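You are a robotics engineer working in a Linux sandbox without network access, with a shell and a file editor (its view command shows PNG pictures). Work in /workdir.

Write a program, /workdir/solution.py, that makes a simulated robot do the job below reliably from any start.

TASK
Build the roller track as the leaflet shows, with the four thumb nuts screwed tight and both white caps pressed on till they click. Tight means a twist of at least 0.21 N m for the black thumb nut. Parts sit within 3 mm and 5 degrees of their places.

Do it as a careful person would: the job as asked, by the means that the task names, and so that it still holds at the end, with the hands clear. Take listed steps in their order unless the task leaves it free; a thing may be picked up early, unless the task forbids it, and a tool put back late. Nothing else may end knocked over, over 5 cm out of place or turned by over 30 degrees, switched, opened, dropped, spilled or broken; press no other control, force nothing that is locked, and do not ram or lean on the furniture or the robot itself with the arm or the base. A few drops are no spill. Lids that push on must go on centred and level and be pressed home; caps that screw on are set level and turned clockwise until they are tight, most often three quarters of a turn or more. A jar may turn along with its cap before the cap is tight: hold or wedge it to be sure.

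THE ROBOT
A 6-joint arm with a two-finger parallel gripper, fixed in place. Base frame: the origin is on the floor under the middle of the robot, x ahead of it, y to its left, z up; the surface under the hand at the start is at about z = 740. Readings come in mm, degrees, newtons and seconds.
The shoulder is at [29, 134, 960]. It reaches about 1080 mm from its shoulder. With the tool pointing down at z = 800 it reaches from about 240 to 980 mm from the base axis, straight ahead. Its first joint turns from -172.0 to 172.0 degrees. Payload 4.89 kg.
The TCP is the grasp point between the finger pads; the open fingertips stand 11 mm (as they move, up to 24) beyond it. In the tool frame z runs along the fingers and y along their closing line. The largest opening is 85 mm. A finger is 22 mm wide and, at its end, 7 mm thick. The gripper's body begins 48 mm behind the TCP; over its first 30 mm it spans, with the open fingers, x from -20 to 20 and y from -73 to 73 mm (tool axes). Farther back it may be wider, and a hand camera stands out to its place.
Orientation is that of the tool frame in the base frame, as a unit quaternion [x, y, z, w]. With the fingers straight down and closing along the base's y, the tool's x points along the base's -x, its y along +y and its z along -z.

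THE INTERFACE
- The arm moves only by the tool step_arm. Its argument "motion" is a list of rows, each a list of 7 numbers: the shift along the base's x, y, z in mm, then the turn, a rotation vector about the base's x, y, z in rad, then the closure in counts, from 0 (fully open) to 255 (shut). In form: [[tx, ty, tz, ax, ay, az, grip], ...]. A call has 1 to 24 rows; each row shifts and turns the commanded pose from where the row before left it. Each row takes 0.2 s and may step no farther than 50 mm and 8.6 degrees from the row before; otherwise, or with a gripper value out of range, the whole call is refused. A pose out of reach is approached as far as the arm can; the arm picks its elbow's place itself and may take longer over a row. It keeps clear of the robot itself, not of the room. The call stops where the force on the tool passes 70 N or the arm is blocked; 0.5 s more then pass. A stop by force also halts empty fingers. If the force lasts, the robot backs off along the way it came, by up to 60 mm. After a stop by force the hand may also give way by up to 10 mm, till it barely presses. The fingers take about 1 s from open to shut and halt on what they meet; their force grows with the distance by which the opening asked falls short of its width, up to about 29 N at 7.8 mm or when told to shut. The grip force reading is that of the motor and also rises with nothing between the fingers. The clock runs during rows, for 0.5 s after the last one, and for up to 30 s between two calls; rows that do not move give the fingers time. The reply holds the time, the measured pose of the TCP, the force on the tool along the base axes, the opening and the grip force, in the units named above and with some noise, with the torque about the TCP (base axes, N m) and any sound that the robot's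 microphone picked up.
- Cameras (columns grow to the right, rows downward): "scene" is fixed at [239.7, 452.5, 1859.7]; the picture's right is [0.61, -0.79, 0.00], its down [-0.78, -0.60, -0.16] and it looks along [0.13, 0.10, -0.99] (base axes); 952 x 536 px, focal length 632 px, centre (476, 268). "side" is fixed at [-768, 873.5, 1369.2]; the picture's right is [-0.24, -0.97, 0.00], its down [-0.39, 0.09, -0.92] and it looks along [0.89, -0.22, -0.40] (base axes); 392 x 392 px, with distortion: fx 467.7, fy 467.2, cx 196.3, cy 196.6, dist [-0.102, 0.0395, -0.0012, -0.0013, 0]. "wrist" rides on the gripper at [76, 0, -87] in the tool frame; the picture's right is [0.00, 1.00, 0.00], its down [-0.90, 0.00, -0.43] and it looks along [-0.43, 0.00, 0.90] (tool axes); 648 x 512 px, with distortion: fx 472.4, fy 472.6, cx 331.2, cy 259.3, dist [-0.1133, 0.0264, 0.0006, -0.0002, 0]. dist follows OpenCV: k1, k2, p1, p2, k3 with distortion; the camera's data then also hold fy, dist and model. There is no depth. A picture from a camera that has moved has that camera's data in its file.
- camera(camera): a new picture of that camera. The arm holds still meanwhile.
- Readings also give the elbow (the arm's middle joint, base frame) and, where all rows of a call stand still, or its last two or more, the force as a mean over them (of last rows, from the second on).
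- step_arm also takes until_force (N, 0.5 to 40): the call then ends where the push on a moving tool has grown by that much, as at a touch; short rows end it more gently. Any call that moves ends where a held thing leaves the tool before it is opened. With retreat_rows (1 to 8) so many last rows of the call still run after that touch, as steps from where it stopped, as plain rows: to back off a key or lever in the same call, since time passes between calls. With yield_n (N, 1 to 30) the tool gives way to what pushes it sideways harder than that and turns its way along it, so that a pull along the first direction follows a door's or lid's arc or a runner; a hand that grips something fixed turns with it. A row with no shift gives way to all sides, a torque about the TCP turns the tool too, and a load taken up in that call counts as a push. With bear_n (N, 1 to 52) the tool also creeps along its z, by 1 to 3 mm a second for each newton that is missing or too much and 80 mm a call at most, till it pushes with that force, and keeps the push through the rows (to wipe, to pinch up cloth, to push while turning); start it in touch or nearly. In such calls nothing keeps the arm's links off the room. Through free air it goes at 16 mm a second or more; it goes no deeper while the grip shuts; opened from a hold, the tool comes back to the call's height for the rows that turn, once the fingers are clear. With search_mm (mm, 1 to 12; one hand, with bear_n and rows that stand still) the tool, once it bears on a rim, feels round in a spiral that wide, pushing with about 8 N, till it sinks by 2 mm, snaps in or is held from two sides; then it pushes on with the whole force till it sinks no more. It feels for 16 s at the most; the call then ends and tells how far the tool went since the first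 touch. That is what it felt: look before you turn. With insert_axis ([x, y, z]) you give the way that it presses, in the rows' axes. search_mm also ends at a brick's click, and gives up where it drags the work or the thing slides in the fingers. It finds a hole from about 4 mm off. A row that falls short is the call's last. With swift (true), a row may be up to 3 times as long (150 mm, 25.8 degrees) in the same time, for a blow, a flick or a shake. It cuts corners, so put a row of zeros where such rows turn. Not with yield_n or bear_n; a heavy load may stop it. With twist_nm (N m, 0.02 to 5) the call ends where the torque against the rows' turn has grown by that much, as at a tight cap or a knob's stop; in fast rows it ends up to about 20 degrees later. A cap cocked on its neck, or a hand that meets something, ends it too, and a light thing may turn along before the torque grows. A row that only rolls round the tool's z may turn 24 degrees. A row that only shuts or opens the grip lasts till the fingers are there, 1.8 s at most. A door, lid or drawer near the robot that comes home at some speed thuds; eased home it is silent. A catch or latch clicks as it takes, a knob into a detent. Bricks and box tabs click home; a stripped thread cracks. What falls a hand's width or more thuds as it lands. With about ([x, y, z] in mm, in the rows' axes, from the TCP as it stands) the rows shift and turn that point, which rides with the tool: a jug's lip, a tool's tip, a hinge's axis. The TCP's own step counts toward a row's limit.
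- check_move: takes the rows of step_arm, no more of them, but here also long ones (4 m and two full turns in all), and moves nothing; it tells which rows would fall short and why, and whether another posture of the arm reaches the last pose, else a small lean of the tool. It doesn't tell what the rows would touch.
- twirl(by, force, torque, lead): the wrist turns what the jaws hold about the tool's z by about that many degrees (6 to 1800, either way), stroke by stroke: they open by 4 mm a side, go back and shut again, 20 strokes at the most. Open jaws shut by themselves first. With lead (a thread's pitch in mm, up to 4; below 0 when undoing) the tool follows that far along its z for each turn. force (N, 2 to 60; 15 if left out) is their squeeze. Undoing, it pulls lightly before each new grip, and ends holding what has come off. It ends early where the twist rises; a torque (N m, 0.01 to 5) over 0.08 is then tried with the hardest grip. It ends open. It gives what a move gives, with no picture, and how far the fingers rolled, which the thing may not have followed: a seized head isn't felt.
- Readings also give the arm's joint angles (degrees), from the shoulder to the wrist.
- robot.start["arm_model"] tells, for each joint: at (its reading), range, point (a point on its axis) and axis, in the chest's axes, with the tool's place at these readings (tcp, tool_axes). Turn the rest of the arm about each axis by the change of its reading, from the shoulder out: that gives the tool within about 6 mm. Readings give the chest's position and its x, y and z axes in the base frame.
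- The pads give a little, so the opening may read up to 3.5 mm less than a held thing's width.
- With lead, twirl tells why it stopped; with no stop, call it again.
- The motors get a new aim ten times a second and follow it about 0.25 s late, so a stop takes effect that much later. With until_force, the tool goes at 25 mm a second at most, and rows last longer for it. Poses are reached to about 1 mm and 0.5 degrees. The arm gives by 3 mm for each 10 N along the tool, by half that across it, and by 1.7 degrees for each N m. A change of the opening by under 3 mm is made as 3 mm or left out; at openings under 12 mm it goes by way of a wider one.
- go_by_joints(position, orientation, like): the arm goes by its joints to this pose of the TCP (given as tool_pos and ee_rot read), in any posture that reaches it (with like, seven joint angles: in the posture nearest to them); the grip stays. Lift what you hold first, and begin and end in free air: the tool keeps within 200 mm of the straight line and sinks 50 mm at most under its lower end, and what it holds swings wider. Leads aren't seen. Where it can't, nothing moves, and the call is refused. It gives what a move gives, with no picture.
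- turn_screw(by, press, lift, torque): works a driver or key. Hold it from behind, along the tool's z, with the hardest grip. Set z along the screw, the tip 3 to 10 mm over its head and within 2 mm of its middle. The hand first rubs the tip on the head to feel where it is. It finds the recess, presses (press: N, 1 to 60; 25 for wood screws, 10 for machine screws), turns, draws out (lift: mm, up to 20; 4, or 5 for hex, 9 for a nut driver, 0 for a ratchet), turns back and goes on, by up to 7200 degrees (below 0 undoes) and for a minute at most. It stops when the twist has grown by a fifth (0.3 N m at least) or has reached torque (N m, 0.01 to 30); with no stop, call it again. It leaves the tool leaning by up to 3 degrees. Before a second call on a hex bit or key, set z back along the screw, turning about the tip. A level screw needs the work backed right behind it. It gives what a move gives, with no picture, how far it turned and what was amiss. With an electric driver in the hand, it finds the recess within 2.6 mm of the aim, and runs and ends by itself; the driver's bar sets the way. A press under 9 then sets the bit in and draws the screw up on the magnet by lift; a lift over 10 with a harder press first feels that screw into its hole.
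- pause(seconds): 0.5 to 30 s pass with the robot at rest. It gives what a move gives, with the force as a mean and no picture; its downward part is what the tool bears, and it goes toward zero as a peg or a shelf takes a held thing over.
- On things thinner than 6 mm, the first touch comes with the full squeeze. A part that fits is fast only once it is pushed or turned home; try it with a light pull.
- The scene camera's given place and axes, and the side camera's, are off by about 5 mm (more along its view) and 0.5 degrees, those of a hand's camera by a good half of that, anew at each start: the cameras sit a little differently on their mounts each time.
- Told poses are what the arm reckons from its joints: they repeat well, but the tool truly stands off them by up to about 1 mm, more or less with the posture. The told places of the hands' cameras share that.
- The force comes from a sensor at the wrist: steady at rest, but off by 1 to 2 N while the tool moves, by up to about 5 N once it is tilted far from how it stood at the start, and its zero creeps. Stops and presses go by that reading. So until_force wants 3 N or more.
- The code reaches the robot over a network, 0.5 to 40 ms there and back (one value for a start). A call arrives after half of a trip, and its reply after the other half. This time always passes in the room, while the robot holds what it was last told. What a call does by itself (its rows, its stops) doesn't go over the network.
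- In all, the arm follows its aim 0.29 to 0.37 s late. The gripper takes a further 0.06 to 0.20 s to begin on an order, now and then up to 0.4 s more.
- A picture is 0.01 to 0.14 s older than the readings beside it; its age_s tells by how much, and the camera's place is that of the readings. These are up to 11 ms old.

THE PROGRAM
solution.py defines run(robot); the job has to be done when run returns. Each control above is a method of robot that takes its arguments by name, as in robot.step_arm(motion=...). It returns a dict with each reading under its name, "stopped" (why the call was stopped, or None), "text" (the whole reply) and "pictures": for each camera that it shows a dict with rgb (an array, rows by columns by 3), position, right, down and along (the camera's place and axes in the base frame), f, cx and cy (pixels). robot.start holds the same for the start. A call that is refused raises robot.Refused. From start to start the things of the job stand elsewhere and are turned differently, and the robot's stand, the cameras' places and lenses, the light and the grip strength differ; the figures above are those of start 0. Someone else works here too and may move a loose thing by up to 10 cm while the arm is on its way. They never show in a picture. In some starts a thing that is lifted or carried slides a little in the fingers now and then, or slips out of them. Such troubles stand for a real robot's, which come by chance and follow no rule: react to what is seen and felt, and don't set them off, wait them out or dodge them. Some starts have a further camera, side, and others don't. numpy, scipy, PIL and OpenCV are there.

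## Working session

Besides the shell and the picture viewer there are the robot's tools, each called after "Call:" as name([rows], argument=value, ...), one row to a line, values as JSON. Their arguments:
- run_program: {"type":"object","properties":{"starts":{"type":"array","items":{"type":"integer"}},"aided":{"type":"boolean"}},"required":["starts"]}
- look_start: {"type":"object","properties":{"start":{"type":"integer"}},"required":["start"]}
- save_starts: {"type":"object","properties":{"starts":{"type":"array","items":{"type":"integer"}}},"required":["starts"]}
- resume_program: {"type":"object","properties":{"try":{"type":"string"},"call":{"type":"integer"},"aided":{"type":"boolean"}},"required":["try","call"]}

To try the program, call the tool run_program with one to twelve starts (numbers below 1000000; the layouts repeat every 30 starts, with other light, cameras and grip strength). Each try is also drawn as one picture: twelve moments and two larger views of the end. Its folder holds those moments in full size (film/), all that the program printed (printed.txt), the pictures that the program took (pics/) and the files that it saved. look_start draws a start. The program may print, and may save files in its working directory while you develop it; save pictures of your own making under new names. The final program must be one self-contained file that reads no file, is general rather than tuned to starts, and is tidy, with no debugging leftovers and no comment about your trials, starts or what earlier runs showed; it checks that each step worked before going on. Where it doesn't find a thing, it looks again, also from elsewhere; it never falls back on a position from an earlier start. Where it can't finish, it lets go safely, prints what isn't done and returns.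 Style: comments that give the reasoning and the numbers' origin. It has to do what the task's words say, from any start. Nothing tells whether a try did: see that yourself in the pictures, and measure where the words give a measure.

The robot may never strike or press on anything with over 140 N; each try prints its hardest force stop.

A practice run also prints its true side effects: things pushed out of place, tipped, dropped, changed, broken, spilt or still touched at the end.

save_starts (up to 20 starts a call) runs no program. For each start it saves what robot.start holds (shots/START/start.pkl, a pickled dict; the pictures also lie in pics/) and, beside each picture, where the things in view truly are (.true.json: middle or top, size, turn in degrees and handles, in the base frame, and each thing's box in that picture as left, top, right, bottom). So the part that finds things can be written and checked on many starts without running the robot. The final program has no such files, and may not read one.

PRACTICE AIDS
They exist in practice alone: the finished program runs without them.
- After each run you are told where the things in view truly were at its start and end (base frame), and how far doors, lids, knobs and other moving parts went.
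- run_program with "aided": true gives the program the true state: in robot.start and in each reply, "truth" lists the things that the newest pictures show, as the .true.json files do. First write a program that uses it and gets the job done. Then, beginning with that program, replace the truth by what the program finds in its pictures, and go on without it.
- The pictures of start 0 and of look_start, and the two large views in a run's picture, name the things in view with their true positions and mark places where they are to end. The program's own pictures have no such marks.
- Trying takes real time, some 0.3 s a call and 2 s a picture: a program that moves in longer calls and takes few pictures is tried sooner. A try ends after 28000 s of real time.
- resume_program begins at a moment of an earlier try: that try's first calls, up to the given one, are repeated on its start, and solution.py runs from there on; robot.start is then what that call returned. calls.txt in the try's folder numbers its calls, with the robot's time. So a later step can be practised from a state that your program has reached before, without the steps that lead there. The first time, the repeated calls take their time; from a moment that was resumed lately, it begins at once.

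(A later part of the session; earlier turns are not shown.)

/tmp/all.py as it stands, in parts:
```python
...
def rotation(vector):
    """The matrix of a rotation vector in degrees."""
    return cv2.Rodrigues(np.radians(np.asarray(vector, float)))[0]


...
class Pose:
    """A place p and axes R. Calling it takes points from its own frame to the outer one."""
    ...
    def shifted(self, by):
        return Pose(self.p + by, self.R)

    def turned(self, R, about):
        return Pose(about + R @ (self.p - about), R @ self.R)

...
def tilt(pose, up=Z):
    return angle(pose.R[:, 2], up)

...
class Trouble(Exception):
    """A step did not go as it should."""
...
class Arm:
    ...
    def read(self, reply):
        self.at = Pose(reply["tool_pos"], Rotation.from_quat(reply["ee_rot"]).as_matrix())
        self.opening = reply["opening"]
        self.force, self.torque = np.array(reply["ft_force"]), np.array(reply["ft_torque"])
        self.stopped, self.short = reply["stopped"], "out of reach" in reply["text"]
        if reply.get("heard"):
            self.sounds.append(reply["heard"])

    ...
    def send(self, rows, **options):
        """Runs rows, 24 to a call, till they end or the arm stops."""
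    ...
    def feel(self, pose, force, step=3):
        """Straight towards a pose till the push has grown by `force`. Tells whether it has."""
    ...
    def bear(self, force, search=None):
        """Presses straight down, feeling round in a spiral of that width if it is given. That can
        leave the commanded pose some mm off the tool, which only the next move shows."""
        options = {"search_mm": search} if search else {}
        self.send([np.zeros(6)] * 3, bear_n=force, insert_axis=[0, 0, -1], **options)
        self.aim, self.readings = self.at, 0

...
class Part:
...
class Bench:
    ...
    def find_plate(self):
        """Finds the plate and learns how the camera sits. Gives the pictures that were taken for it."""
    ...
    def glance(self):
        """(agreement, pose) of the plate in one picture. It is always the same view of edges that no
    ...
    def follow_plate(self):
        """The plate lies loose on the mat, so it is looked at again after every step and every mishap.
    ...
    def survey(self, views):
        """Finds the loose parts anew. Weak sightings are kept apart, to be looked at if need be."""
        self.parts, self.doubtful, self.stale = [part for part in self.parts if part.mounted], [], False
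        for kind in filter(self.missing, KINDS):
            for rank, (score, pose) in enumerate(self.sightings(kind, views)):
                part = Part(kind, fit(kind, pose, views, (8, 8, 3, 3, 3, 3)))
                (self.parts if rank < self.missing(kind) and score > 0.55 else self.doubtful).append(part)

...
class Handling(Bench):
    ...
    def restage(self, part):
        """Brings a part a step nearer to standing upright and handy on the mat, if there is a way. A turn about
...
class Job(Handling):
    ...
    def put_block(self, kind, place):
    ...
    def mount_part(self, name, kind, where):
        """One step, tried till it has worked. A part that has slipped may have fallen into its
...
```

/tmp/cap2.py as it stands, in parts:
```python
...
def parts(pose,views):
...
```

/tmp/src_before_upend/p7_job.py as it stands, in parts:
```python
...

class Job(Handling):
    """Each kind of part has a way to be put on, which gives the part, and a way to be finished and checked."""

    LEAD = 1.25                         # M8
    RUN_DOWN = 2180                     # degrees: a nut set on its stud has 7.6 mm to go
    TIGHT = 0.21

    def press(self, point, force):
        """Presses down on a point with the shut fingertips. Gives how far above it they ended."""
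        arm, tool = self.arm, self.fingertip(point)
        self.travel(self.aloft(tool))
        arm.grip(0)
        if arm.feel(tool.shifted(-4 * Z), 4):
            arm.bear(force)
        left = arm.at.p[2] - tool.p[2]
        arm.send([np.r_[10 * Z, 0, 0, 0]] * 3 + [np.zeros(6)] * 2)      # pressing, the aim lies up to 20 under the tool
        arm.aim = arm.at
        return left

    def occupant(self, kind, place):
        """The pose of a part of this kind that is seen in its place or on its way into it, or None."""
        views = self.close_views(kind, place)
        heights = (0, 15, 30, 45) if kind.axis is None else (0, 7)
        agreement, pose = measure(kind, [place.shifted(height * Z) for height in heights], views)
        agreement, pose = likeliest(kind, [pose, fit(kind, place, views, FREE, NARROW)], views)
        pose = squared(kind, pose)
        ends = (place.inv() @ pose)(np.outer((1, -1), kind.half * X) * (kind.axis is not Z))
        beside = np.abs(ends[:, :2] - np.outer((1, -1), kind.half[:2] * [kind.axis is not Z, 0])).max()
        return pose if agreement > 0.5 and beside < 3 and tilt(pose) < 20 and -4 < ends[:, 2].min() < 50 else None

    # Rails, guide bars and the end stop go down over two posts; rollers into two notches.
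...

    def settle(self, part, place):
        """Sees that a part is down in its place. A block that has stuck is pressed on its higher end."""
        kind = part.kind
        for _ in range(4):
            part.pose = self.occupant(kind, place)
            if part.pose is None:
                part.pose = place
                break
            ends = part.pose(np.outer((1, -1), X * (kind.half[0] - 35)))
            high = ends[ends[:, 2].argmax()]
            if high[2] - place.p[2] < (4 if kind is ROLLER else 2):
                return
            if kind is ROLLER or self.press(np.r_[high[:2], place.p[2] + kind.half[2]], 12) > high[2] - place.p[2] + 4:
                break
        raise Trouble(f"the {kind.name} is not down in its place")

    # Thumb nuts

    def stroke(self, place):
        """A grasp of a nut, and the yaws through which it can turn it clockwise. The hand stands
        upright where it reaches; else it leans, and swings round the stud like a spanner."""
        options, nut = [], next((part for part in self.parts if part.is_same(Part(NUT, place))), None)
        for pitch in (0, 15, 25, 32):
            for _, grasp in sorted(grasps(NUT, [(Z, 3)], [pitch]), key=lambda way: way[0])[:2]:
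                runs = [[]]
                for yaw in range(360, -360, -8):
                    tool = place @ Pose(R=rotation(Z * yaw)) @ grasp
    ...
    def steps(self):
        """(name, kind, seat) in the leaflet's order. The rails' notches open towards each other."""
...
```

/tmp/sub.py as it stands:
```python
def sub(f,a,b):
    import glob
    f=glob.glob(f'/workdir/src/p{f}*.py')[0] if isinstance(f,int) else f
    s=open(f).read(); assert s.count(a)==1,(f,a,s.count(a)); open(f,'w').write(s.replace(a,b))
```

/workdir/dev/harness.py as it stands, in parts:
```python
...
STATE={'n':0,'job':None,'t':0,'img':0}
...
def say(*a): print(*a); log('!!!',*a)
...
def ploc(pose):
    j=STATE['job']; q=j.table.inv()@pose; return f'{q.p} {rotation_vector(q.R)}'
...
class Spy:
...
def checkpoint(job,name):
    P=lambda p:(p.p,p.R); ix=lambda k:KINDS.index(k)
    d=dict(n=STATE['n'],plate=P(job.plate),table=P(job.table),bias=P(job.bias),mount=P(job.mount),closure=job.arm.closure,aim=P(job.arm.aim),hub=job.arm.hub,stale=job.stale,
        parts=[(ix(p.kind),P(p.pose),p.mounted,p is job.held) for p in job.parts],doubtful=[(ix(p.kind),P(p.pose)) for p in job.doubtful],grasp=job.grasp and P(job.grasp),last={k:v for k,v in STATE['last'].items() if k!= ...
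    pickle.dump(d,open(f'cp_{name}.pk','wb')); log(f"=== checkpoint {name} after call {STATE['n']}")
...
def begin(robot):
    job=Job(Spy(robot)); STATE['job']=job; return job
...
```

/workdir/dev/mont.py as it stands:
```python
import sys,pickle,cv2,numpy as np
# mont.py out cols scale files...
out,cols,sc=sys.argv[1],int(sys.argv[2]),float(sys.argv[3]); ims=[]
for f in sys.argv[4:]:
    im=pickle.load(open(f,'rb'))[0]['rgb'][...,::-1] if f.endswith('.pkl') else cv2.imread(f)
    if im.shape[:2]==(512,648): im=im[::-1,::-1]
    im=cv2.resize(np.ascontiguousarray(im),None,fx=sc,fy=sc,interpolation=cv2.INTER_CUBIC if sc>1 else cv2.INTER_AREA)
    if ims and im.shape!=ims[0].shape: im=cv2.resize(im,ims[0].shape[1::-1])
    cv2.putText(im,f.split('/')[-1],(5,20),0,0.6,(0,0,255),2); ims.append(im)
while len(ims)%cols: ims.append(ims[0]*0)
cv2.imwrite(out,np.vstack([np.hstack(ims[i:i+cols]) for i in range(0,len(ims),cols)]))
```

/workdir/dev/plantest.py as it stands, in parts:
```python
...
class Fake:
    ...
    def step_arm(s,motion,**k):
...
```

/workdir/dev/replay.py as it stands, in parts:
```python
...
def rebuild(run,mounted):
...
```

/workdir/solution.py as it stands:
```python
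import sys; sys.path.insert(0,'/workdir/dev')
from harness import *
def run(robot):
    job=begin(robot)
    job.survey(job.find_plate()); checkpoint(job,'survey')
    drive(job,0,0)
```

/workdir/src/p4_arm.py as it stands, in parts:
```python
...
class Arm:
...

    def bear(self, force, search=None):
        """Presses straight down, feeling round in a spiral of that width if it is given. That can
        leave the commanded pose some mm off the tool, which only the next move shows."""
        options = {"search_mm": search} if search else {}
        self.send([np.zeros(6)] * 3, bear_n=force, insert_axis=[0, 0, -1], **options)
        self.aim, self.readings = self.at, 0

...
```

View /tmp/m.png

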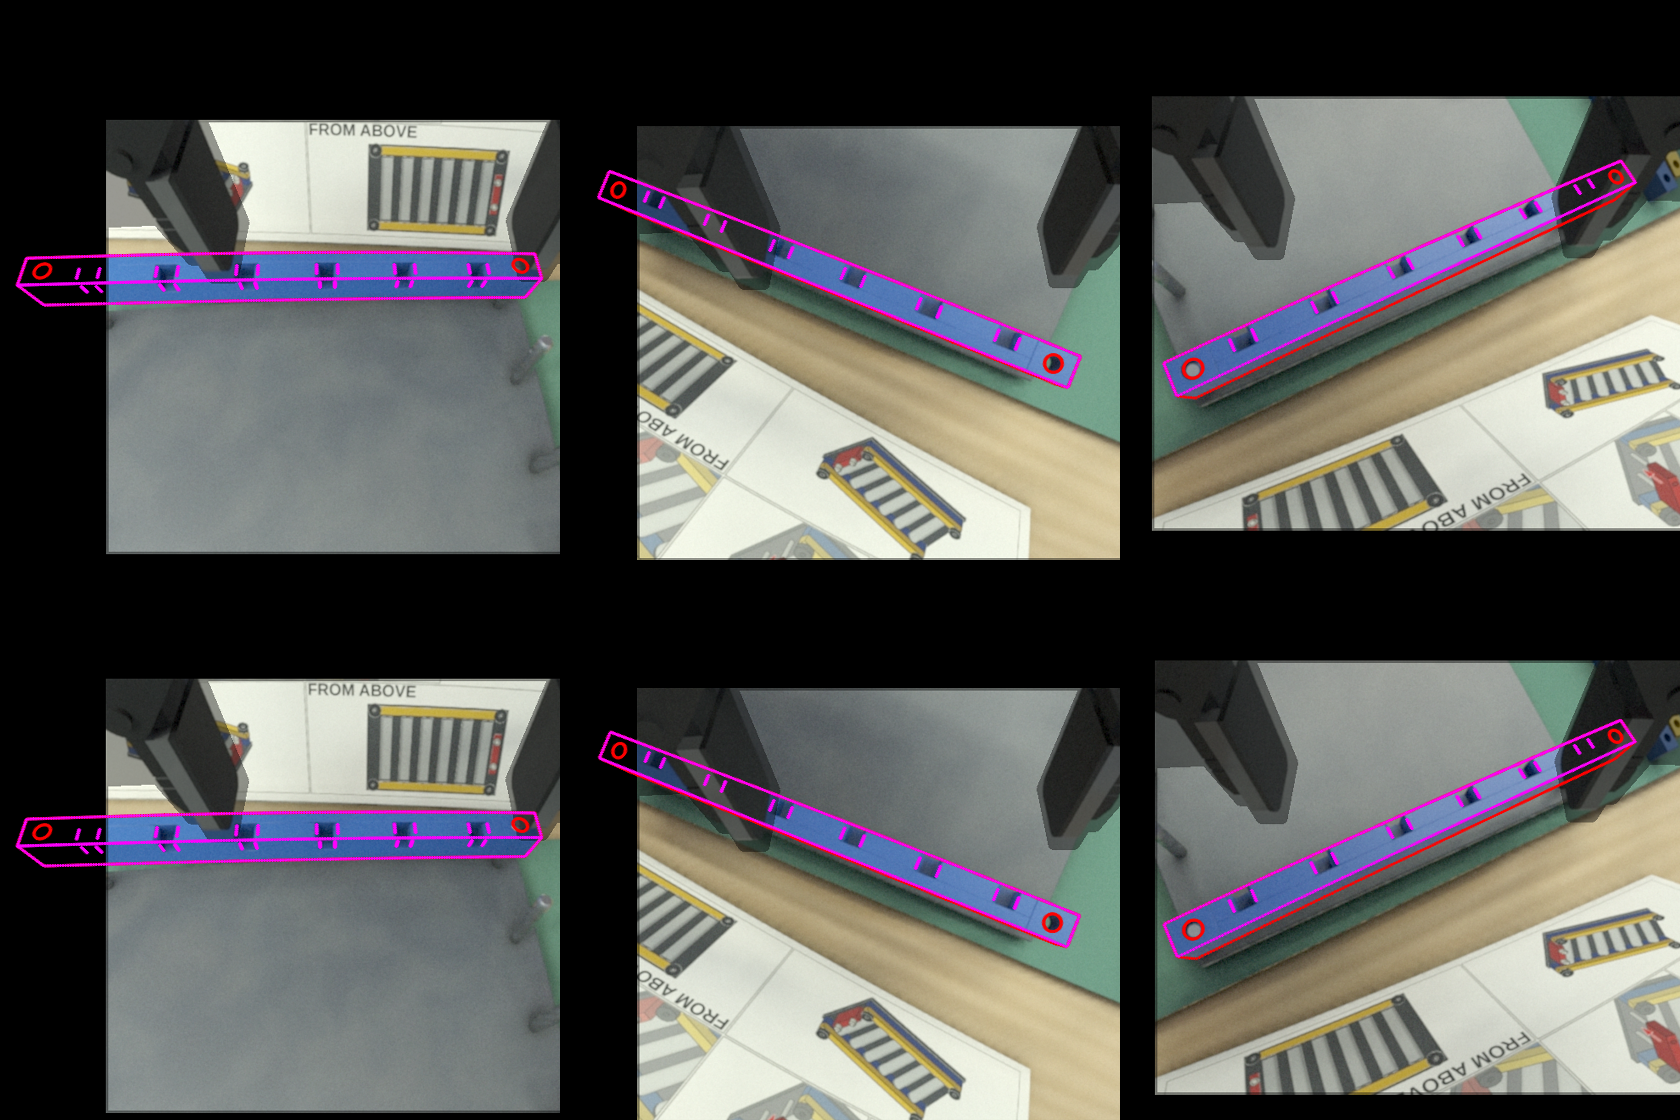

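Call:
run_program(starts=[186], aided=true)

```text
start 186: the program ran to its end; ended at 166 s after 70 calls; force stops 0; side effects: none; picture: runs/041_start186/film.png
truly, at the start (base frame, mm): notched rail middle [412.0, 794.0, 764.0], turned -135.0 degrees; guide bar middle [332.0, 861.0, 760.0], turned -140.0 degrees; notched rail middle [373.0, 833.0, 764.0], turned 45.0 degrees; guide bar middle [278.0, 983.0, 748.0], turned 45.0 degrees; track roller middle [687.0, 326.0, 766.0], turned 45.0 degrees; track roller middle [726.0, 365.0, 766.0], turned 45.0 degrees; track roller middle [764.0, 404.0, 766.0], turned 45.0 degrees; track roller middle [803.0, 443.0, 766.0], turned 45.0 degrees; track roller middle [842.0, 482.0, 766.0], turned 45.0 degrees; track roller middle [881.0, 520.0, 766.0], turned 45.0 degrees; end stop middle [582.0, 497.0, 775.0], turned 45.0 degrees; black thumb nut middle [433.0, 585.0, 760.0], turned -114.0 degrees; black thumb nut middle [487.0, 483.0, 760.0], turned -151.0 degrees; black thumb nut middle [556.0, 451.0, 760.0], turned -37.0 degrees; black thumb nut middle [349.0, 653.0, 760.0], turned 166.0 degrees; pin cap middle [433.0, 663.0, 760.0], turned 158.0 degrees
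truly, at the end (base frame, mm): notched rail middle [666.0, 738.0, 778.0], turned -45.0 degrees; guide bar middle [332.0, 861.0, 760.0], turned -140.0 degrees; notched rail middle [373.0, 833.0, 764.0], turned 45.0 degrees; guide bar middle [278.0, 983.0, 748.0], turned 45.0 degrees; track roller middle [687.0, 326.0, 766.0], turned 45.0 degrees; track roller middle [726.0, 365.0, 766.0], turned 45.0 degrees; track roller middle [764.0, 404.0, 766.0], turned 45.0 degrees; track roller middle [803.0, 443.0, 766.0], turned 45.0 degrees; track roller middle [842.0, 482.0, 766.0], turned 45.0 degrees; track roller middle [881.0, 520.0, 766.0], turned 45.0 degrees; end stop middle [582.0, 497.0, 775.0], turned 45.0 degrees; black thumb nut middle [433.0, 585.0, 760.0], turned -114.0 degrees; black thumb nut middle [487.0, 483.0, 760.0], turned -151.0 degrees; black thumb nut middle [556.0, 451.0, 760.0], turned -37.0 degrees; black thumb nut middle [349.0, 653.0, 760.0], turned 166.0 degrees; pin cap middle [433.0, 663.0, 760.0], turned 158.0 degrees
all done
```

```bash
cd /workdir; cp /tmp/final_038.py solution.py; sed -n '/STEP 0/,$p' runs/041_start186/log.txt | cut -c1-220; python3 dev/mont.py /tmp/m.png 3 0.8 runs/037_start186/pics/0{59,61,63}_wrist.png runs/037_start186/pics/{140,142,144}_wrist.png
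```

```text
##### STEP 0 far rail
> inspect rail
   #31 t72/81 15  at [-151.5 -106.5  144.5] F [ 0.1 -0.1 -0.3] T [0.04 0.04 0.03] op 84.8/0 
   #33 t74/83 7  at [-206.7  -23.5  157.3] F [ 0.2 -0.8  1.6] T [ 0.11 -0.02  0.04] op 84.8/0 
   #35 t80/85 24  at [-293.9  -98.3  135.6] F [ 0.8 -0.6  0.5] T [0.07 0.13 0.04] op 84.8/0 
   #36 t80/86 1  at [-293.9  -98.2  135.7] F [ 0.5 -0.7  0.2] T [0.06 0.06 0.02] op 84.8/0 
  fit[inspect] rail 0.84 [-220.02  -55.16   -2.17] [ 0.4   0.32 90.01] 
    TRUE-est (own axes) [ 0.1 -1.1  0.1] {'yaw': -135.0, 'tilt': 0, 'foot_top_z': [752.0, 776.0]}
  fit[inspect] rail 0.84 [-220.02  -55.16   -2.17] [ 0.38  0.3  90.01] 
    TRUE-est (own axes) [ 0.1 -1.1  0.2] {'yaw': -135.0, 'tilt': 0, 'foot_top_z': [752.0, 776.0]}
< inspect [34.8s] True [-220.02  -55.16   -2.17] [ 0.38  0.3  90.01]
> plan rail  15 3 
< plan [0.7s] tool [-219.89  -55.18   15.26] tilt 0 roll 12 pitch 0 grasp [ 0.    0.   17.43] margin 16
> take rail   16
   #38 t102/112 13  at [-219.8  -55.4   60.1] F [0.  0.6 0.2] T [-0.05 -0.01  0.02] op 84.8/0 
  fit[take] rail 0.94 [-219.99  -55.91   -0.93] [ 0.03 -0.15 89.94] d=[-0.75 -0.02  1.24] [-0.5  -0.06 -0.07]
    TRUE-est (own axes) [ 0.9 -1.1 -1.1] {'yaw': -135.0, 'tilt': 0, 'foot_top_z': [752.0, 776.0]}
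   #40 t104/115 2  at [-219.9  -55.4   60.3] F [-0.1  0.5  0. ] T [-0.09 -0.04  0.02] op 34.0/0 
   #41 t106/116 7 {'until_force': 6} at [-219.5  -55.5   36.1] F [ 0.4 -0.1  0.4] T [0.   0.06 0.04] op 34.0/0 
   #42 t107/117 4 {'until_force': 6} at [-219.9  -55.1   23.4] F [-0.1 -0.4 -0.2] T [ 0.06 -0.01  0.04] op 34.0/0 
   #43 t108/118 3 {'until_force': 6} at [-219.9  -55.    15.4] F [ 0.   0.4 -0.2] T [-0.06  0.01  0.05] op 34.0/0 
   #44 t110/121 2  at [-219.9  -54.9   15.7] F [0.2 0.4 0.1] T [-0.28 -0.03  0.02] op 18.2/38 
   #45 t114/126 5 {'until_force': 8} at [-220.1  -54.9  103.3] F [ 0.4  0.1 -2. ] T [0.02 0.05 0.02] op 18.2/38 
> bring  15
   #46 t119/132 19  at [-0.7 80.6 94. ] F [-0.1 -0.4 -1.2] T [ 0.05 -0.02  0.03] op 18.2/38 
  fit[has_slid] rail 0.79 [-0.91 82.39 76.35] [ -0.9  -13.91 179.26] d=[0.17 0.61 0.1 ] [-0.06  0.73 -0.19]
    TRUE-est (own axes) [-0.5  0.3  0.7] {'yaw': -45.0, 'tilt': 9, 'foot_top_z': [829.0, 856.0]}
   #48 t120/135 4  at [ 0.1 81.3 93.4] F [-0.1 -0.3 -0.9] T [ 0.01 -0.01  0.02] op 18.2/38 
  fit[has_slid] rail 0.80 [-0.35 82.99 76.38] [  0.99 -14.   179.37] d=[0.12 0.07 0.68] [-0.   -0.73  0.08]
    TRUE-est (own axes) [-0.7 -0.2  0.2] {'yaw': -45.0, 'tilt': 9, 'foot_top_z': [827.0, 857.0]}
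   #50 t122/138 4  at [-0.1 81.2 92.6] F [-0.1 -1.1 -0.5] T [ 0.13 -0.02  0.03] op 18.2/38 
  fit[has_slid] rail 0.72 [-0.74 84.   72.11] [ -4.42 -14.37 179.34] d=[ 0.35 -0.32 -3.39] [ 0.01  2.9  -0.27]
    TRUE-est (own axes) [-0.2 -0.8 -0.6] {'yaw': -44.0, 'tilt': 10, 'foot_top_z': [827.0, 855.0]}
   #52 t123/139 2 {'until_force': 5} at [ 1.4 80.6 88.9] F [-0.  -0.3 -1.4] T [ 0.04 -0.01  0.04] op 18.2/38 
   #53 t124/140 2 {'until_force': 5} at [ 1.7 80.4 83.9] F [ 0.5 -0.6 -0.2] T [ 0.01 -0.04 -0.01] op 18.2/38 
> peck 
   #54 t125/141 2  at [ 1.5 80.6 85.3] F [ 0.2 -0.4 -0.8] T [ 0.03 -0.    0.04] op 18.2/37 
   #55 t128/144 10 {'until_force': 3.5} at [ 1.9 80.2 71. ] F [ 1.1 -0.4 -0.8] T [0.03 0.11 0.04] op 18.2/38 
> let_go rail 10
   #56 t129/145 2  at [ 1.9 80.2 71.1] F [ 0.7 -0.2  0.4] T [0.02 0.11 0.06] op 28.4/0 
   #57 t131/146 3 {'until_force': 8} at [ 1.7 76.2 95.4] F [ 0.3 -0.   0.2] T [0.01 0.04 0.  ] op 28.4/0 
> settle rail 
> occupant rail 
   #58 t132/146 2  at [ 1.7 76.3 99.4] F [ 0.2 -0.2  0.6] T [0.02 0.02 0.02] op 28.4/0 
   #59 t134/147 2  at [ 1.6 76.3 99.3] F [ 0.2 -0.1  0.6] T [-0.03  0.01  0.02] op 85.1/0 
   #60 t138/149 17  at [ 50.   18.1 157.1] F [ 0.1 -0.3  0.3] T [ 0.05 -0.02  0.01] op 85.1/0 
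   #62 t143/152 24  at [-45.5  59.3 170.7] F [ 0.1 -0.4  1.8] T [-0.08 -0.01  0.03] op 85.1/0 
   #63 t144/152 3  at [-49.7  60.5 171.6] F [ 0.1 -0.2  1. ] T [-0.08 -0.04  0.04] op 85.1/0 
   #65 t150/155 24  at [  0.5  74.8 166.2] F [0.6 0.2 0.5] T [-0.08  0.08  0.08] op 85.1/0 
   #66 t155/158 24  at [ 48.9  89.3 162.5] F [-0.1 -0.4  0.7] T [-0.01 -0.01  0.02] op 85.1/0 
  fit[occupant] rail 0.87 [-0.53 84.77 12.21] [ -0.    -1.17 179.75] 
    TRUE-est (own axes) [-1.   0.  -0.2] {'yaw': -45.0, 'tilt': 0, 'foot_top_z': [766.0, 790.0]}
  fit[occupant] rail 0.87 [-0.53 84.77 12.21] [ -0.    -1.17 179.75] 
    TRUE-est (own axes) [-1.   0.  -0.2] {'yaw': -45.0, 'tilt': 0, 'foot_top_z': [766.0, 790.0]}
< occupant [17.5s] [-0.53 84.77 12.21] [ -0.    -1.17 179.75]
> follow_plate
   #68 t165/167 24  at [  -0.4 -106.3  190.2] F [ 0.4 -0.5  0.6] T [0.06 0.05 0.02] op 85.1/0 
   #69 t166/168 2  at [  -0.2 -106.2  190.1] F [ 0.1 -0.5  0.4] T [0.09 0.04 0.01] op 85.1/0 
  fit[glance] base plate 0.95 [-0.24 -1.08  0.  ] [-0.  0.  0.] d=[-0.24 -1.08  0.  ] [-0.  0.  0.]
< follow_plate [4.9s] [0. 0. 0.] [0. 0. 0.]
=== checkpoint 0 after call 70
```

View /tmp/m.png

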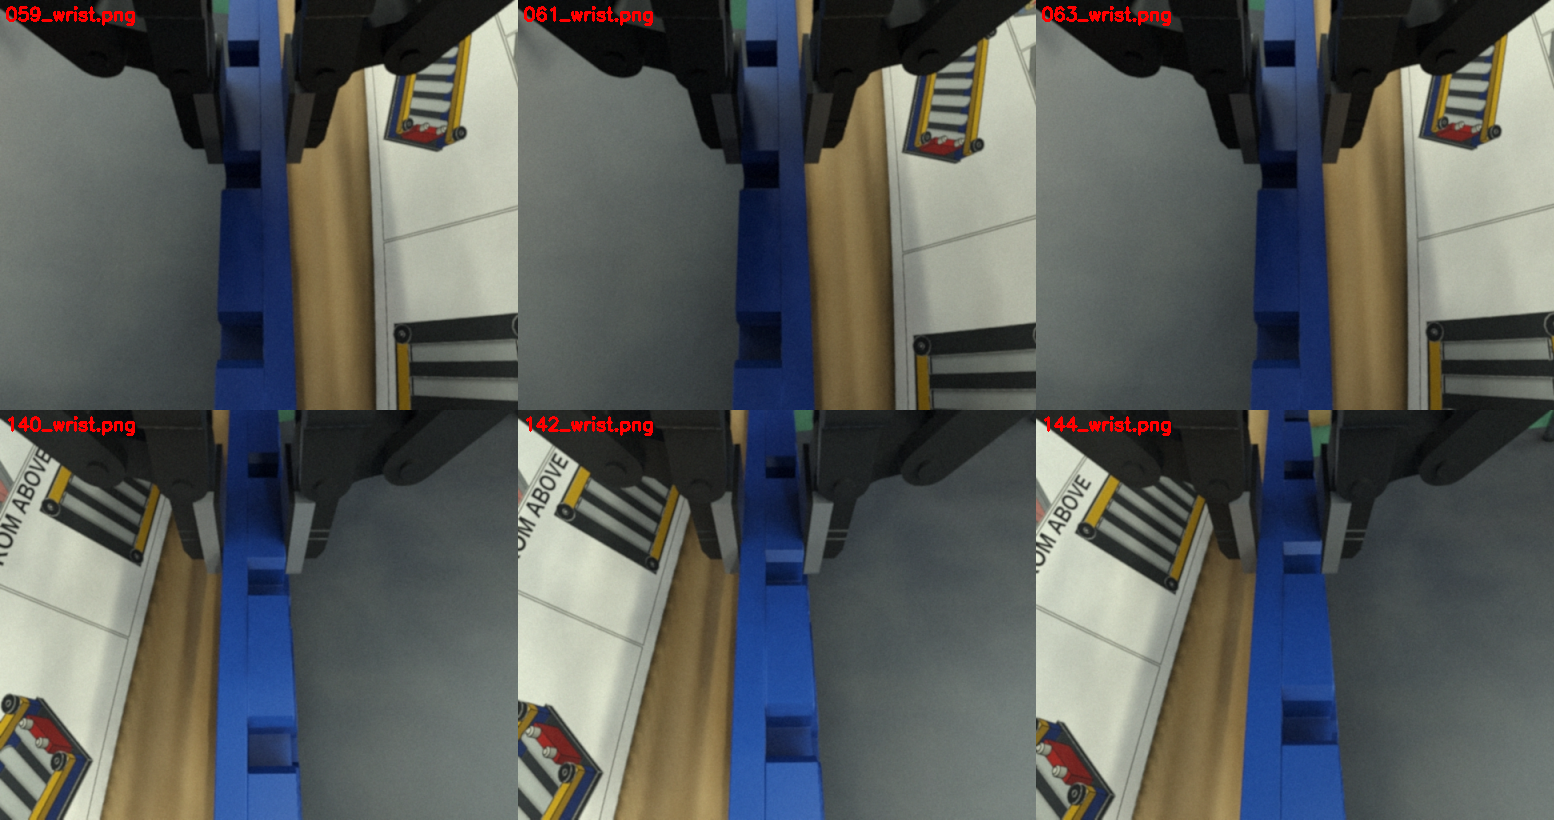

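```bash
cd /workdir; for f in runs/*/log.txt; do awk -v f=$f '/^##### STEP/{step=$0} /^> settle/{s=1} /^> (click|screw)/{s=0} /^< occupant/{o=$0} /^< press/{if(s)print f, step, o, $0}' $f; done | cut -c1-200 | tail -40; grep -h "^> settle" runs/*/log.txt | wc -l
```

```text
runs/026_start49/log.txt ##### STEP 9 near guide bar < occupant [7.1s] [  0.48 -85.79  37.62] [ 0.85 -1.93 -0.22] < press [5.9s] 0.10026522506416313
409
```

```bash
cd /workdir; grep -n camera runs/037_start186/calls.txt | sed -n 17,28p; cat dev/fallen_x.py | head -40
```

```text
47:47 123.7 s camera
49:49 125.4 s camera
51:51 127.0 s camera
67:67 149.9 s camera
70:70 156.5 s camera
73:73 167.4 s camera
78:78 180.0 s camera
80:80 182.1 s camera
83:83 188.9 s camera
86:86 199.7 s camera
89:89 210.4 s camera
91:91 212.4 s camera
from harness import *
trace(Handling,'upend')
def cycles(job,kind,n):
    job.stale=True
    part=next(job.loose(kind))
    for i in range(n):
        try:
            if tilt(part.pose)<45:
                part.pose=part.pose@Pose(R=rotation(X*180)); r=job.topple(part); part=next(job.loose(kind))
                say(kind.name,'laid down',r,'-> tilt',round(tilt(part.pose)),loc(part.pose.p).round(),'call',STATE['n'])
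            r=job.restage(part)
            part=next(job.loose(kind)); say(kind.name,'restaged',r,'-> tilt',round(tilt(part.pose)),loc(part.pose.p).round(),'call',STATE['n'])
        except Trouble as e: say(kind.name,e); job.recover(); part=next(job.loose(kind))
```

```bash
cd /workdir; cat > /tmp/e39.py <<'EOF'
import sys; sys.path.insert(0,'/tmp')
from sub import sub
sub(4, '''    def bear(self, force, search=None):
        """Presses straight down, feeling round in a spiral of that width if it is given. That can
        leave the commanded pose some mm off the tool, which only the next move shows."""
        options = {"search_mm": search} if search else {}
        self.send([np.zeros(6)] * 3, bear_n=force, insert_axis=[0, 0, -1], **options)
''', '''    def bear(self, force, search=None, drag=None):
        """Presses straight down, feeling round in a spiral as wide as `search` or drawing along by `drag`.
        That can leave the commanded pose some mm off the tool, which only the next move shows."""
        rows = [np.zeros(6)] * 3 + ([] if drag is None else [np.r_[drag / 6, 0, 0, 0]] * 6)
        self.send(rows, bear_n=force, insert_axis=[0, 0, -1], **({"search_mm": search} if search else {}))
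''')
sub(7, '''

class Job(Handling):''', '''

def misses(kind, pose, place, inset=0):
    """How far a part's two ends, or points so far in from them, are off; in the frame of its place."""
    ends = np.outer((1, -1), X * (kind.half[0] - inset) * (kind.axis is not Z))
    return (place.inv() @ pose)(ends) - ends


class Job(Handling):''')
sub(7, '''    TIGHT = 0.21

    def press(self, point, force):
        """Presses down on a point with the shut fingertips. Gives how far above it they ended."""
''', '''    TIGHT = 0.21
    INSET = 35                          # from a block's end, where the fingertips are clear of the post

    def press(self, point, force, drag=None):
        """Presses down on a point with the shut fingertips, and gives how far above it they ended. With
        a drag, they first draw the thing along by that much and then feel round, which loosens a wedged one."""
''')
sub(7, '''        if arm.feel(tool.shifted(-4 * Z), 4):
            arm.bear(force)
''', '''        if arm.feel(tool.shifted(-4 * Z), 4):
            if drag is not None:
                arm.bear(force / 2, drag=drag)
            arm.bear(force, search=None if drag is None else 2)
''')
sub(7, '''        ends = (place.inv() @ pose)(np.outer((1, -1), kind.half * X) * (kind.axis is not Z))
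        beside = np.abs(ends[:, :2] - np.outer((1, -1), kind.half[:2] * [kind.axis is not Z, 0])).max()
        return pose if agreement > 0.5 and beside < 3 and tilt(pose) < 20 and -4 < ends[:, 2].min() < 50 else None
''', '''        off = misses(kind, pose, place)
        beside = np.abs(off[:, :2]).max(1)
        near = beside.min() < 10 if kind.axis is None else beside.max() < 3     # a block may hang on one post
        return pose if agreement > 0.5 and near and tilt(pose) < 20 and -4 < off[:, 2].min() < 50 else None
''')
s=open('/workdir/src/p7_job.py').read()
a=s.index('    def settle('); b=s.index('    # Thumb nuts')
s=s[:a]+'''    def settle(self, part, place):
        """Sees that a part is down in its place. A block that has stuck is pressed on its higher end.
        One that doesn't yield, or whose end has dropped beside its post, is taken off again."""
        kind, where = part.kind, self.plate.inv() @ place
        for attempt in range(5):
            pose = self.occupant(kind, place)
            part.pose = pose or place
            if pose is None:
                break
            height = misses(kind, pose, place, self.INSET)[:, 2].max()
            if np.abs(misses(kind, pose, place)[:, :2]).max() < 3 and height < (4 if kind is ROLLER else 2):
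                return
            if kind is ROLLER:
                break
            self.follow_plate()         # it may be the plate that is off
            place = self.plate @ where
            off = misses(kind, pose, place, self.INSET)
            if attempt == 4 or np.abs(off[:, :2]).max() > 10:
                self.restage(part)
                break
            high = off[:, 2].argmax()
            spot, drag = place([(1, -1)[high] * (kind.half[0] - self.INSET), 0, kind.half[2]]), -off[high] * [1, 1, 0]
            self.press(spot - place.R @ drag, 12, place.R @ drag)
        raise Trouble(f"the {kind.name} is not down in its place")

'''+s[b:]
open('/workdir/src/p7_job.py','w').write(s)
EOF
python3 /tmp/e39.py; ./build final
cat > dev/stuck_x.py <<'EOF'
from harness import *
import replay
def adopt(robot,run,mounted):
    old=replay.rebuild(run,mounted)
    spy=Spy(robot); r=robot.step_arm(motion=[[0,0,0,0,0,0,0]])
    spy.start={**r,'chest position':np.zeros(3),'arm_model':{'point':[old.arm.hub]}}
    job=Job(spy); STATE['job']=job
    job.plate=job.table=Pose(old.plate.p,old.plate.R); job.mount=Pose(old.mount.p,old.mount.R)
    for name,kind,where in job.steps()[:mounted]:
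        part=Part(kind,job.plate@where); part.mounted=True; job.parts.append(part)
    job.bias=job.glance()[1].inv()@job.plate
    return job
def finish(job,i):
    name,kind,where=job.steps()[i]; part=Part(kind,job.plate@where); job.parts.append(part)
    try: job.settle(part,job.plate@where); say('settled',ploc(part.pose))
    except Trouble as e: say(e,ploc(part.pose))
    return part
EOF
cat > solution.py <<'EOF'
import sys; sys.path.insert(0,'/workdir/dev')
from stuck_x import *
def run(robot):
    finish(adopt(robot,'037_start186',0),0)
EOF
```

```text
1657 solution.py
```

Call:
resume_program(try="037_start186", call=73)

```text
start 186: the program ran to its end; ended at 262 s after 33 calls; force stops 0; side effects: none; picture: runs/042_start186/film.png
truly, at the start (base frame, mm): notched rail middle [412.0, 794.0, 764.0], turned -135.0 degrees; guide bar middle [332.0, 861.0, 760.0], turned -140.0 degrees; notched rail middle [373.0, 833.0, 764.0], turned 45.0 degrees; guide bar middle [278.0, 983.0, 748.0], turned 45.0 degrees; track roller middle [687.0, 326.0, 766.0], turned 45.0 degrees; track roller middle [726.0, 365.0, 766.0], turned 45.0 degrees; track roller middle [764.0, 404.0, 766.0], turned 45.0 degrees; track roller middle [803.0, 443.0, 766.0], turned 45.0 degrees; track roller middle [842.0, 482.0, 766.0], turned 45.0 degrees; track roller middle [881.0, 520.0, 766.0], turned 45.0 degrees; end stop middle [582.0, 497.0, 775.0], turned 45.0 degrees; black thumb nut middle [433.0, 585.0, 760.0], turned -114.0 degrees; black thumb nut middle [487.0, 483.0, 760.0], turned -151.0 degrees; black thumb nut middle [556.0, 451.0, 760.0], turned -37.0 degrees; black thumb nut middle [349.0, 653.0, 760.0], turned 166.0 degrees; pin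 cap middle [433.0, 663.0, 760.0], turned 158.0 degrees
truly, at the end (base frame, mm): notched rail middle [666.0, 738.0, 778.0], turned -45.0 degrees; guide bar middle [331.0, 861.0, 760.0], turned -140.0 degrees; notched rail middle [373.0, 833.0, 764.0], turned 45.0 degrees; guide bar middle [278.0, 983.0, 748.0], turned 45.0 degrees; track roller middle [687.0, 326.0, 766.0], turned 45.0 degrees; track roller middle [725.0, 365.0, 766.0], turned 45.0 degrees; track roller middle [764.0, 404.0, 766.0], turned 45.0 degrees; track roller middle [803.0, 443.0, 766.0], turned 45.0 degrees; track roller middle [842.0, 482.0, 766.0], turned 45.0 degrees; track roller middle [881.0, 521.0, 766.0], turned 45.0 degrees; end stop middle [582.0, 497.0, 775.0], turned 45.0 degrees; black thumb nut middle [433.0, 585.0, 760.0], turned -114.0 degrees; black thumb nut middle [487.0, 483.0, 760.0], turned -151.0 degrees; black thumb nut middle [556.0, 451.0, 760.0], turned -37.0 degrees; black thumb nut middle [349.0, 653.0, 760.0], turned 167.0 degrees; pin cap middle [433.0, 663.0, 760.0], turned 158.0 degrees
settled [-0.82 84.69 12.01] [  -0.01    1.21 -179.95]
```

```bash
cd /workdir; cut -c1-260 runs/042_start186/log.txt | grep -v "op 85"; sed -i "s/finish(adopt(robot,'037_start186',0),0)/finish(adopt(robot,'038_start231',9),9)/" solution.py
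```

```text
  fit[glance] base plate 0.94 [-0.19 -1.11  0.  ] [-0. -0. -0.] d=[-0.19 -1.11  0.  ] [-0. -0. -0.]
> settle rail 
> occupant rail 
  fit[occupant] rail 0.84 [ 0.89 82.49 47.19] [  -8.21    7.47 -178.93] 
  fit[occupant] rail 0.84 [ 0.89 82.49 47.19] [  -8.21    7.47 -178.93] 
< occupant [21.4s] [ 0.89 82.49 47.19] [  -8.21    7.47 -178.93]
> follow_plate
  fit[glance] base plate 0.95 [-0.08 -0.99 -0.  ] [-0.   -0.   -0.03] d=[-0.08 -0.99 -0.  ] [-0.   -0.   -0.03]
< follow_plate [8.8s] [0. 0. 0.] [0. 0. 0.]
> press  12 
   #17 t213/185 2  at [-114.3   74.5   95.4] F [-0.2 -0.3  1.1] T [ 0.01 -0.05  0.01] op 0.0/31 
   #18 t214/187 18 {'until_force': 4} at [-114.1   74.3   94.2] F [ 0.3 -0.8  1.4] T [0.04 0.02 0.03] op 0.0/31 stopped in row 3: FORCE
   #19 t217/192 9 {'bear_n': 6.0} at [-115.4   79.3   87.6] F [-0.4 -1.1  1.4] T [ 0.11 -0.07  0.01] op 0.0/31 
   #20 t236/227 3 {'bear_n': 12, 'search_mm': 2} at [-114.    79.2   47.2] F [7.6 0.  8. ] T [ 0.08 -0.26 -0.02] op 0.0/30 the tool went since the first touch: [0.0, -0.7, -1.3]
   #21 t238/230 5  at [-118.8   78.2   71.4] F [-0.2 -0.5  1.1] T [ 0.04 -0.08 -0.03] op 0.0/31 
< press [49.5s] -0.2287061450034571
> occupant rail 
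   #22 t239/231 2  at [-118.1   76.1  107.6] F [-0.2 -0.5  1. ] T [ 0.04 -0.01  0.02] op 0.0/31 
  fit[occupant] rail 0.87 [-0.82 84.69 12.01] [  -0.01    1.21 -179.95] 
  fit[occupant] rail 0.87 [-0.82 84.69 12.01] [  -0.01    1.21 -179.95] 
< occupant [23.7s] [-0.82 84.69 12.01] [  -0.01    1.21 -179.95]
!!! settled [-0.82 84.69 12.01] [  -0.01    1.21 -179.95]
```

Call:
resume_program(try="038_start231", call=361)

```text
start 231: the program ran to its end; ended at 769 s after 21 calls; force stops 0; side effects: none; picture: runs/043_start231/film.png
truly, at the start (base frame, mm): notched rail middle [306.0, 759.0, 764.0], turned -135.0 degrees; guide bar middle [232.0, 840.0, 760.0], turned 45.0 degrees; notched rail middle [267.0, 798.0, 764.0], turned 45.0 degrees; guide bar middle [161.0, 962.0, 757.0], turned 89.0 degrees; track roller middle [581.0, 291.0, 766.0], turned 45.0 degrees; track roller middle [619.0, 330.0, 766.0], turned 45.0 degrees; track roller middle [658.0, 368.0, 766.0], turned 45.0 degrees; track roller middle [697.0, 407.0, 766.0], turned 45.0 degrees; track roller middle [736.0, 446.0, 766.0], turned 45.0 degrees; track roller middle [775.0, 485.0, 766.0], turned 45.0 degrees; end stop middle [340.0, 585.0, 775.0], turned 72.0 degrees; black thumb nut middle [264.0, 645.0, 760.0], turned 39.0 degrees; black thumb nut middle [252.0, 554.0, 755.0], turned 137.0 degrees; black thumb nut middle [351.0, 486.0, 760.0], turned 26.0 degrees; black thumb nut middle [416.0, 508.0, 760.0], turned -134.0 degrees; pin cap middle [466.0, 408.0, 760.0], turned -105.0 degrees
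truly, at the end (base frame, mm): notched rail middle [561.0, 703.0, 778.0], turned -45.0 degrees; guide bar middle [562.0, 702.0, 798.0], turned 135.0 degrees; notched rail middle [440.0, 583.0, 778.0], turned 135.0 degrees; guide bar middle [440.0, 583.0, 798.0], turned 135.0 degrees; track roller middle [421.0, 722.0, 782.0], turned 135.0 degrees; track roller middle [453.0, 690.0, 782.0], turned 135.0 degrees; track roller middle [485.0, 659.0, 782.0], turned 135.0 degrees; track roller middle [516.0, 627.0, 782.0], turned 135.0 degrees; track roller middle [548.0, 595.0, 782.0], turned 135.0 degrees; track roller middle [580.0, 563.0, 782.0], turned 135.0 degrees; end stop middle [340.0, 585.0, 775.0], turned 72.0 degrees; black thumb nut middle [265.0, 645.0, 760.0], turned 39.0 degrees; black thumb nut middle [252.0, 554.0, 755.0], turned 137.0 degrees; black thumb nut middle [351.0, 487.0, 760.0], turned 26.0 degrees; black thumb nut middle [417.0, 508.0, 760.0], turned -134.0 degrees; pin cap middle [466.0, 408.0, 760.0], turned -105.0 degrees
settled [ -1.06 -84.66  32.21] [ 0.77 -0.1   0.02]
```

```bash
cd /workdir; cat >> dev/stuck_x.py <<'EOF'
def sabotage(job,aside,depth,end):
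    def put(kind,place):
        del job.put_block
        h=PIN_Y if kind is STOP else STUD_X
        bad=place.turned(rotation(Z*np.degrees(aside/2/h)),place([end*h,0,0]))
        drop=(PIN_TOP if kind is STOP else STUD_TOP)-(job.plate.inv()(place.p)[2]-kind.half[2])
        job.sink=lambda tool,short,force: (job.arm.feel(tool.shifted(max(drop-depth,0)*Z),6,2.5), job.arm.bear(8) if job.arm.stopped and aside<12 and aside>-12 else 0)
        try: return Job.put_block(job,kind,bad)
        finally: del job.sink
    job.put_block=put
def series(robot,cases):
    job=begin(robot); job.survey(job.find_plate())
    for i,case in cases:
        name,kind,where=job.steps()[i]; log('##### STEP',i,name,case); say('--',name,case); sabotage(job,*case)
        try: job.mount_part(name,kind,where); checkpoint(job,str(i))
        except Exception as e: log(traceback.format_exc()); print('FAILED',repr(e)); break
EOF
cat > solution.py <<'EOF'
import sys; sys.path.insert(0,'/workdir/dev')
from stuck_x import *
def run(robot):
    rng=np.random.default_rng(int(abs(np.sum(robot.start['pictures']['scene']['position']))*10))
    series(robot,[(i,(int(rng.choice([-30,-16,-7,7,16,30])),int(rng.choice([10,18,26])),int(rng.choice([-1,1])))) for i in (0,1,8,9,14)])
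EOF
```

```text
(no output)
```

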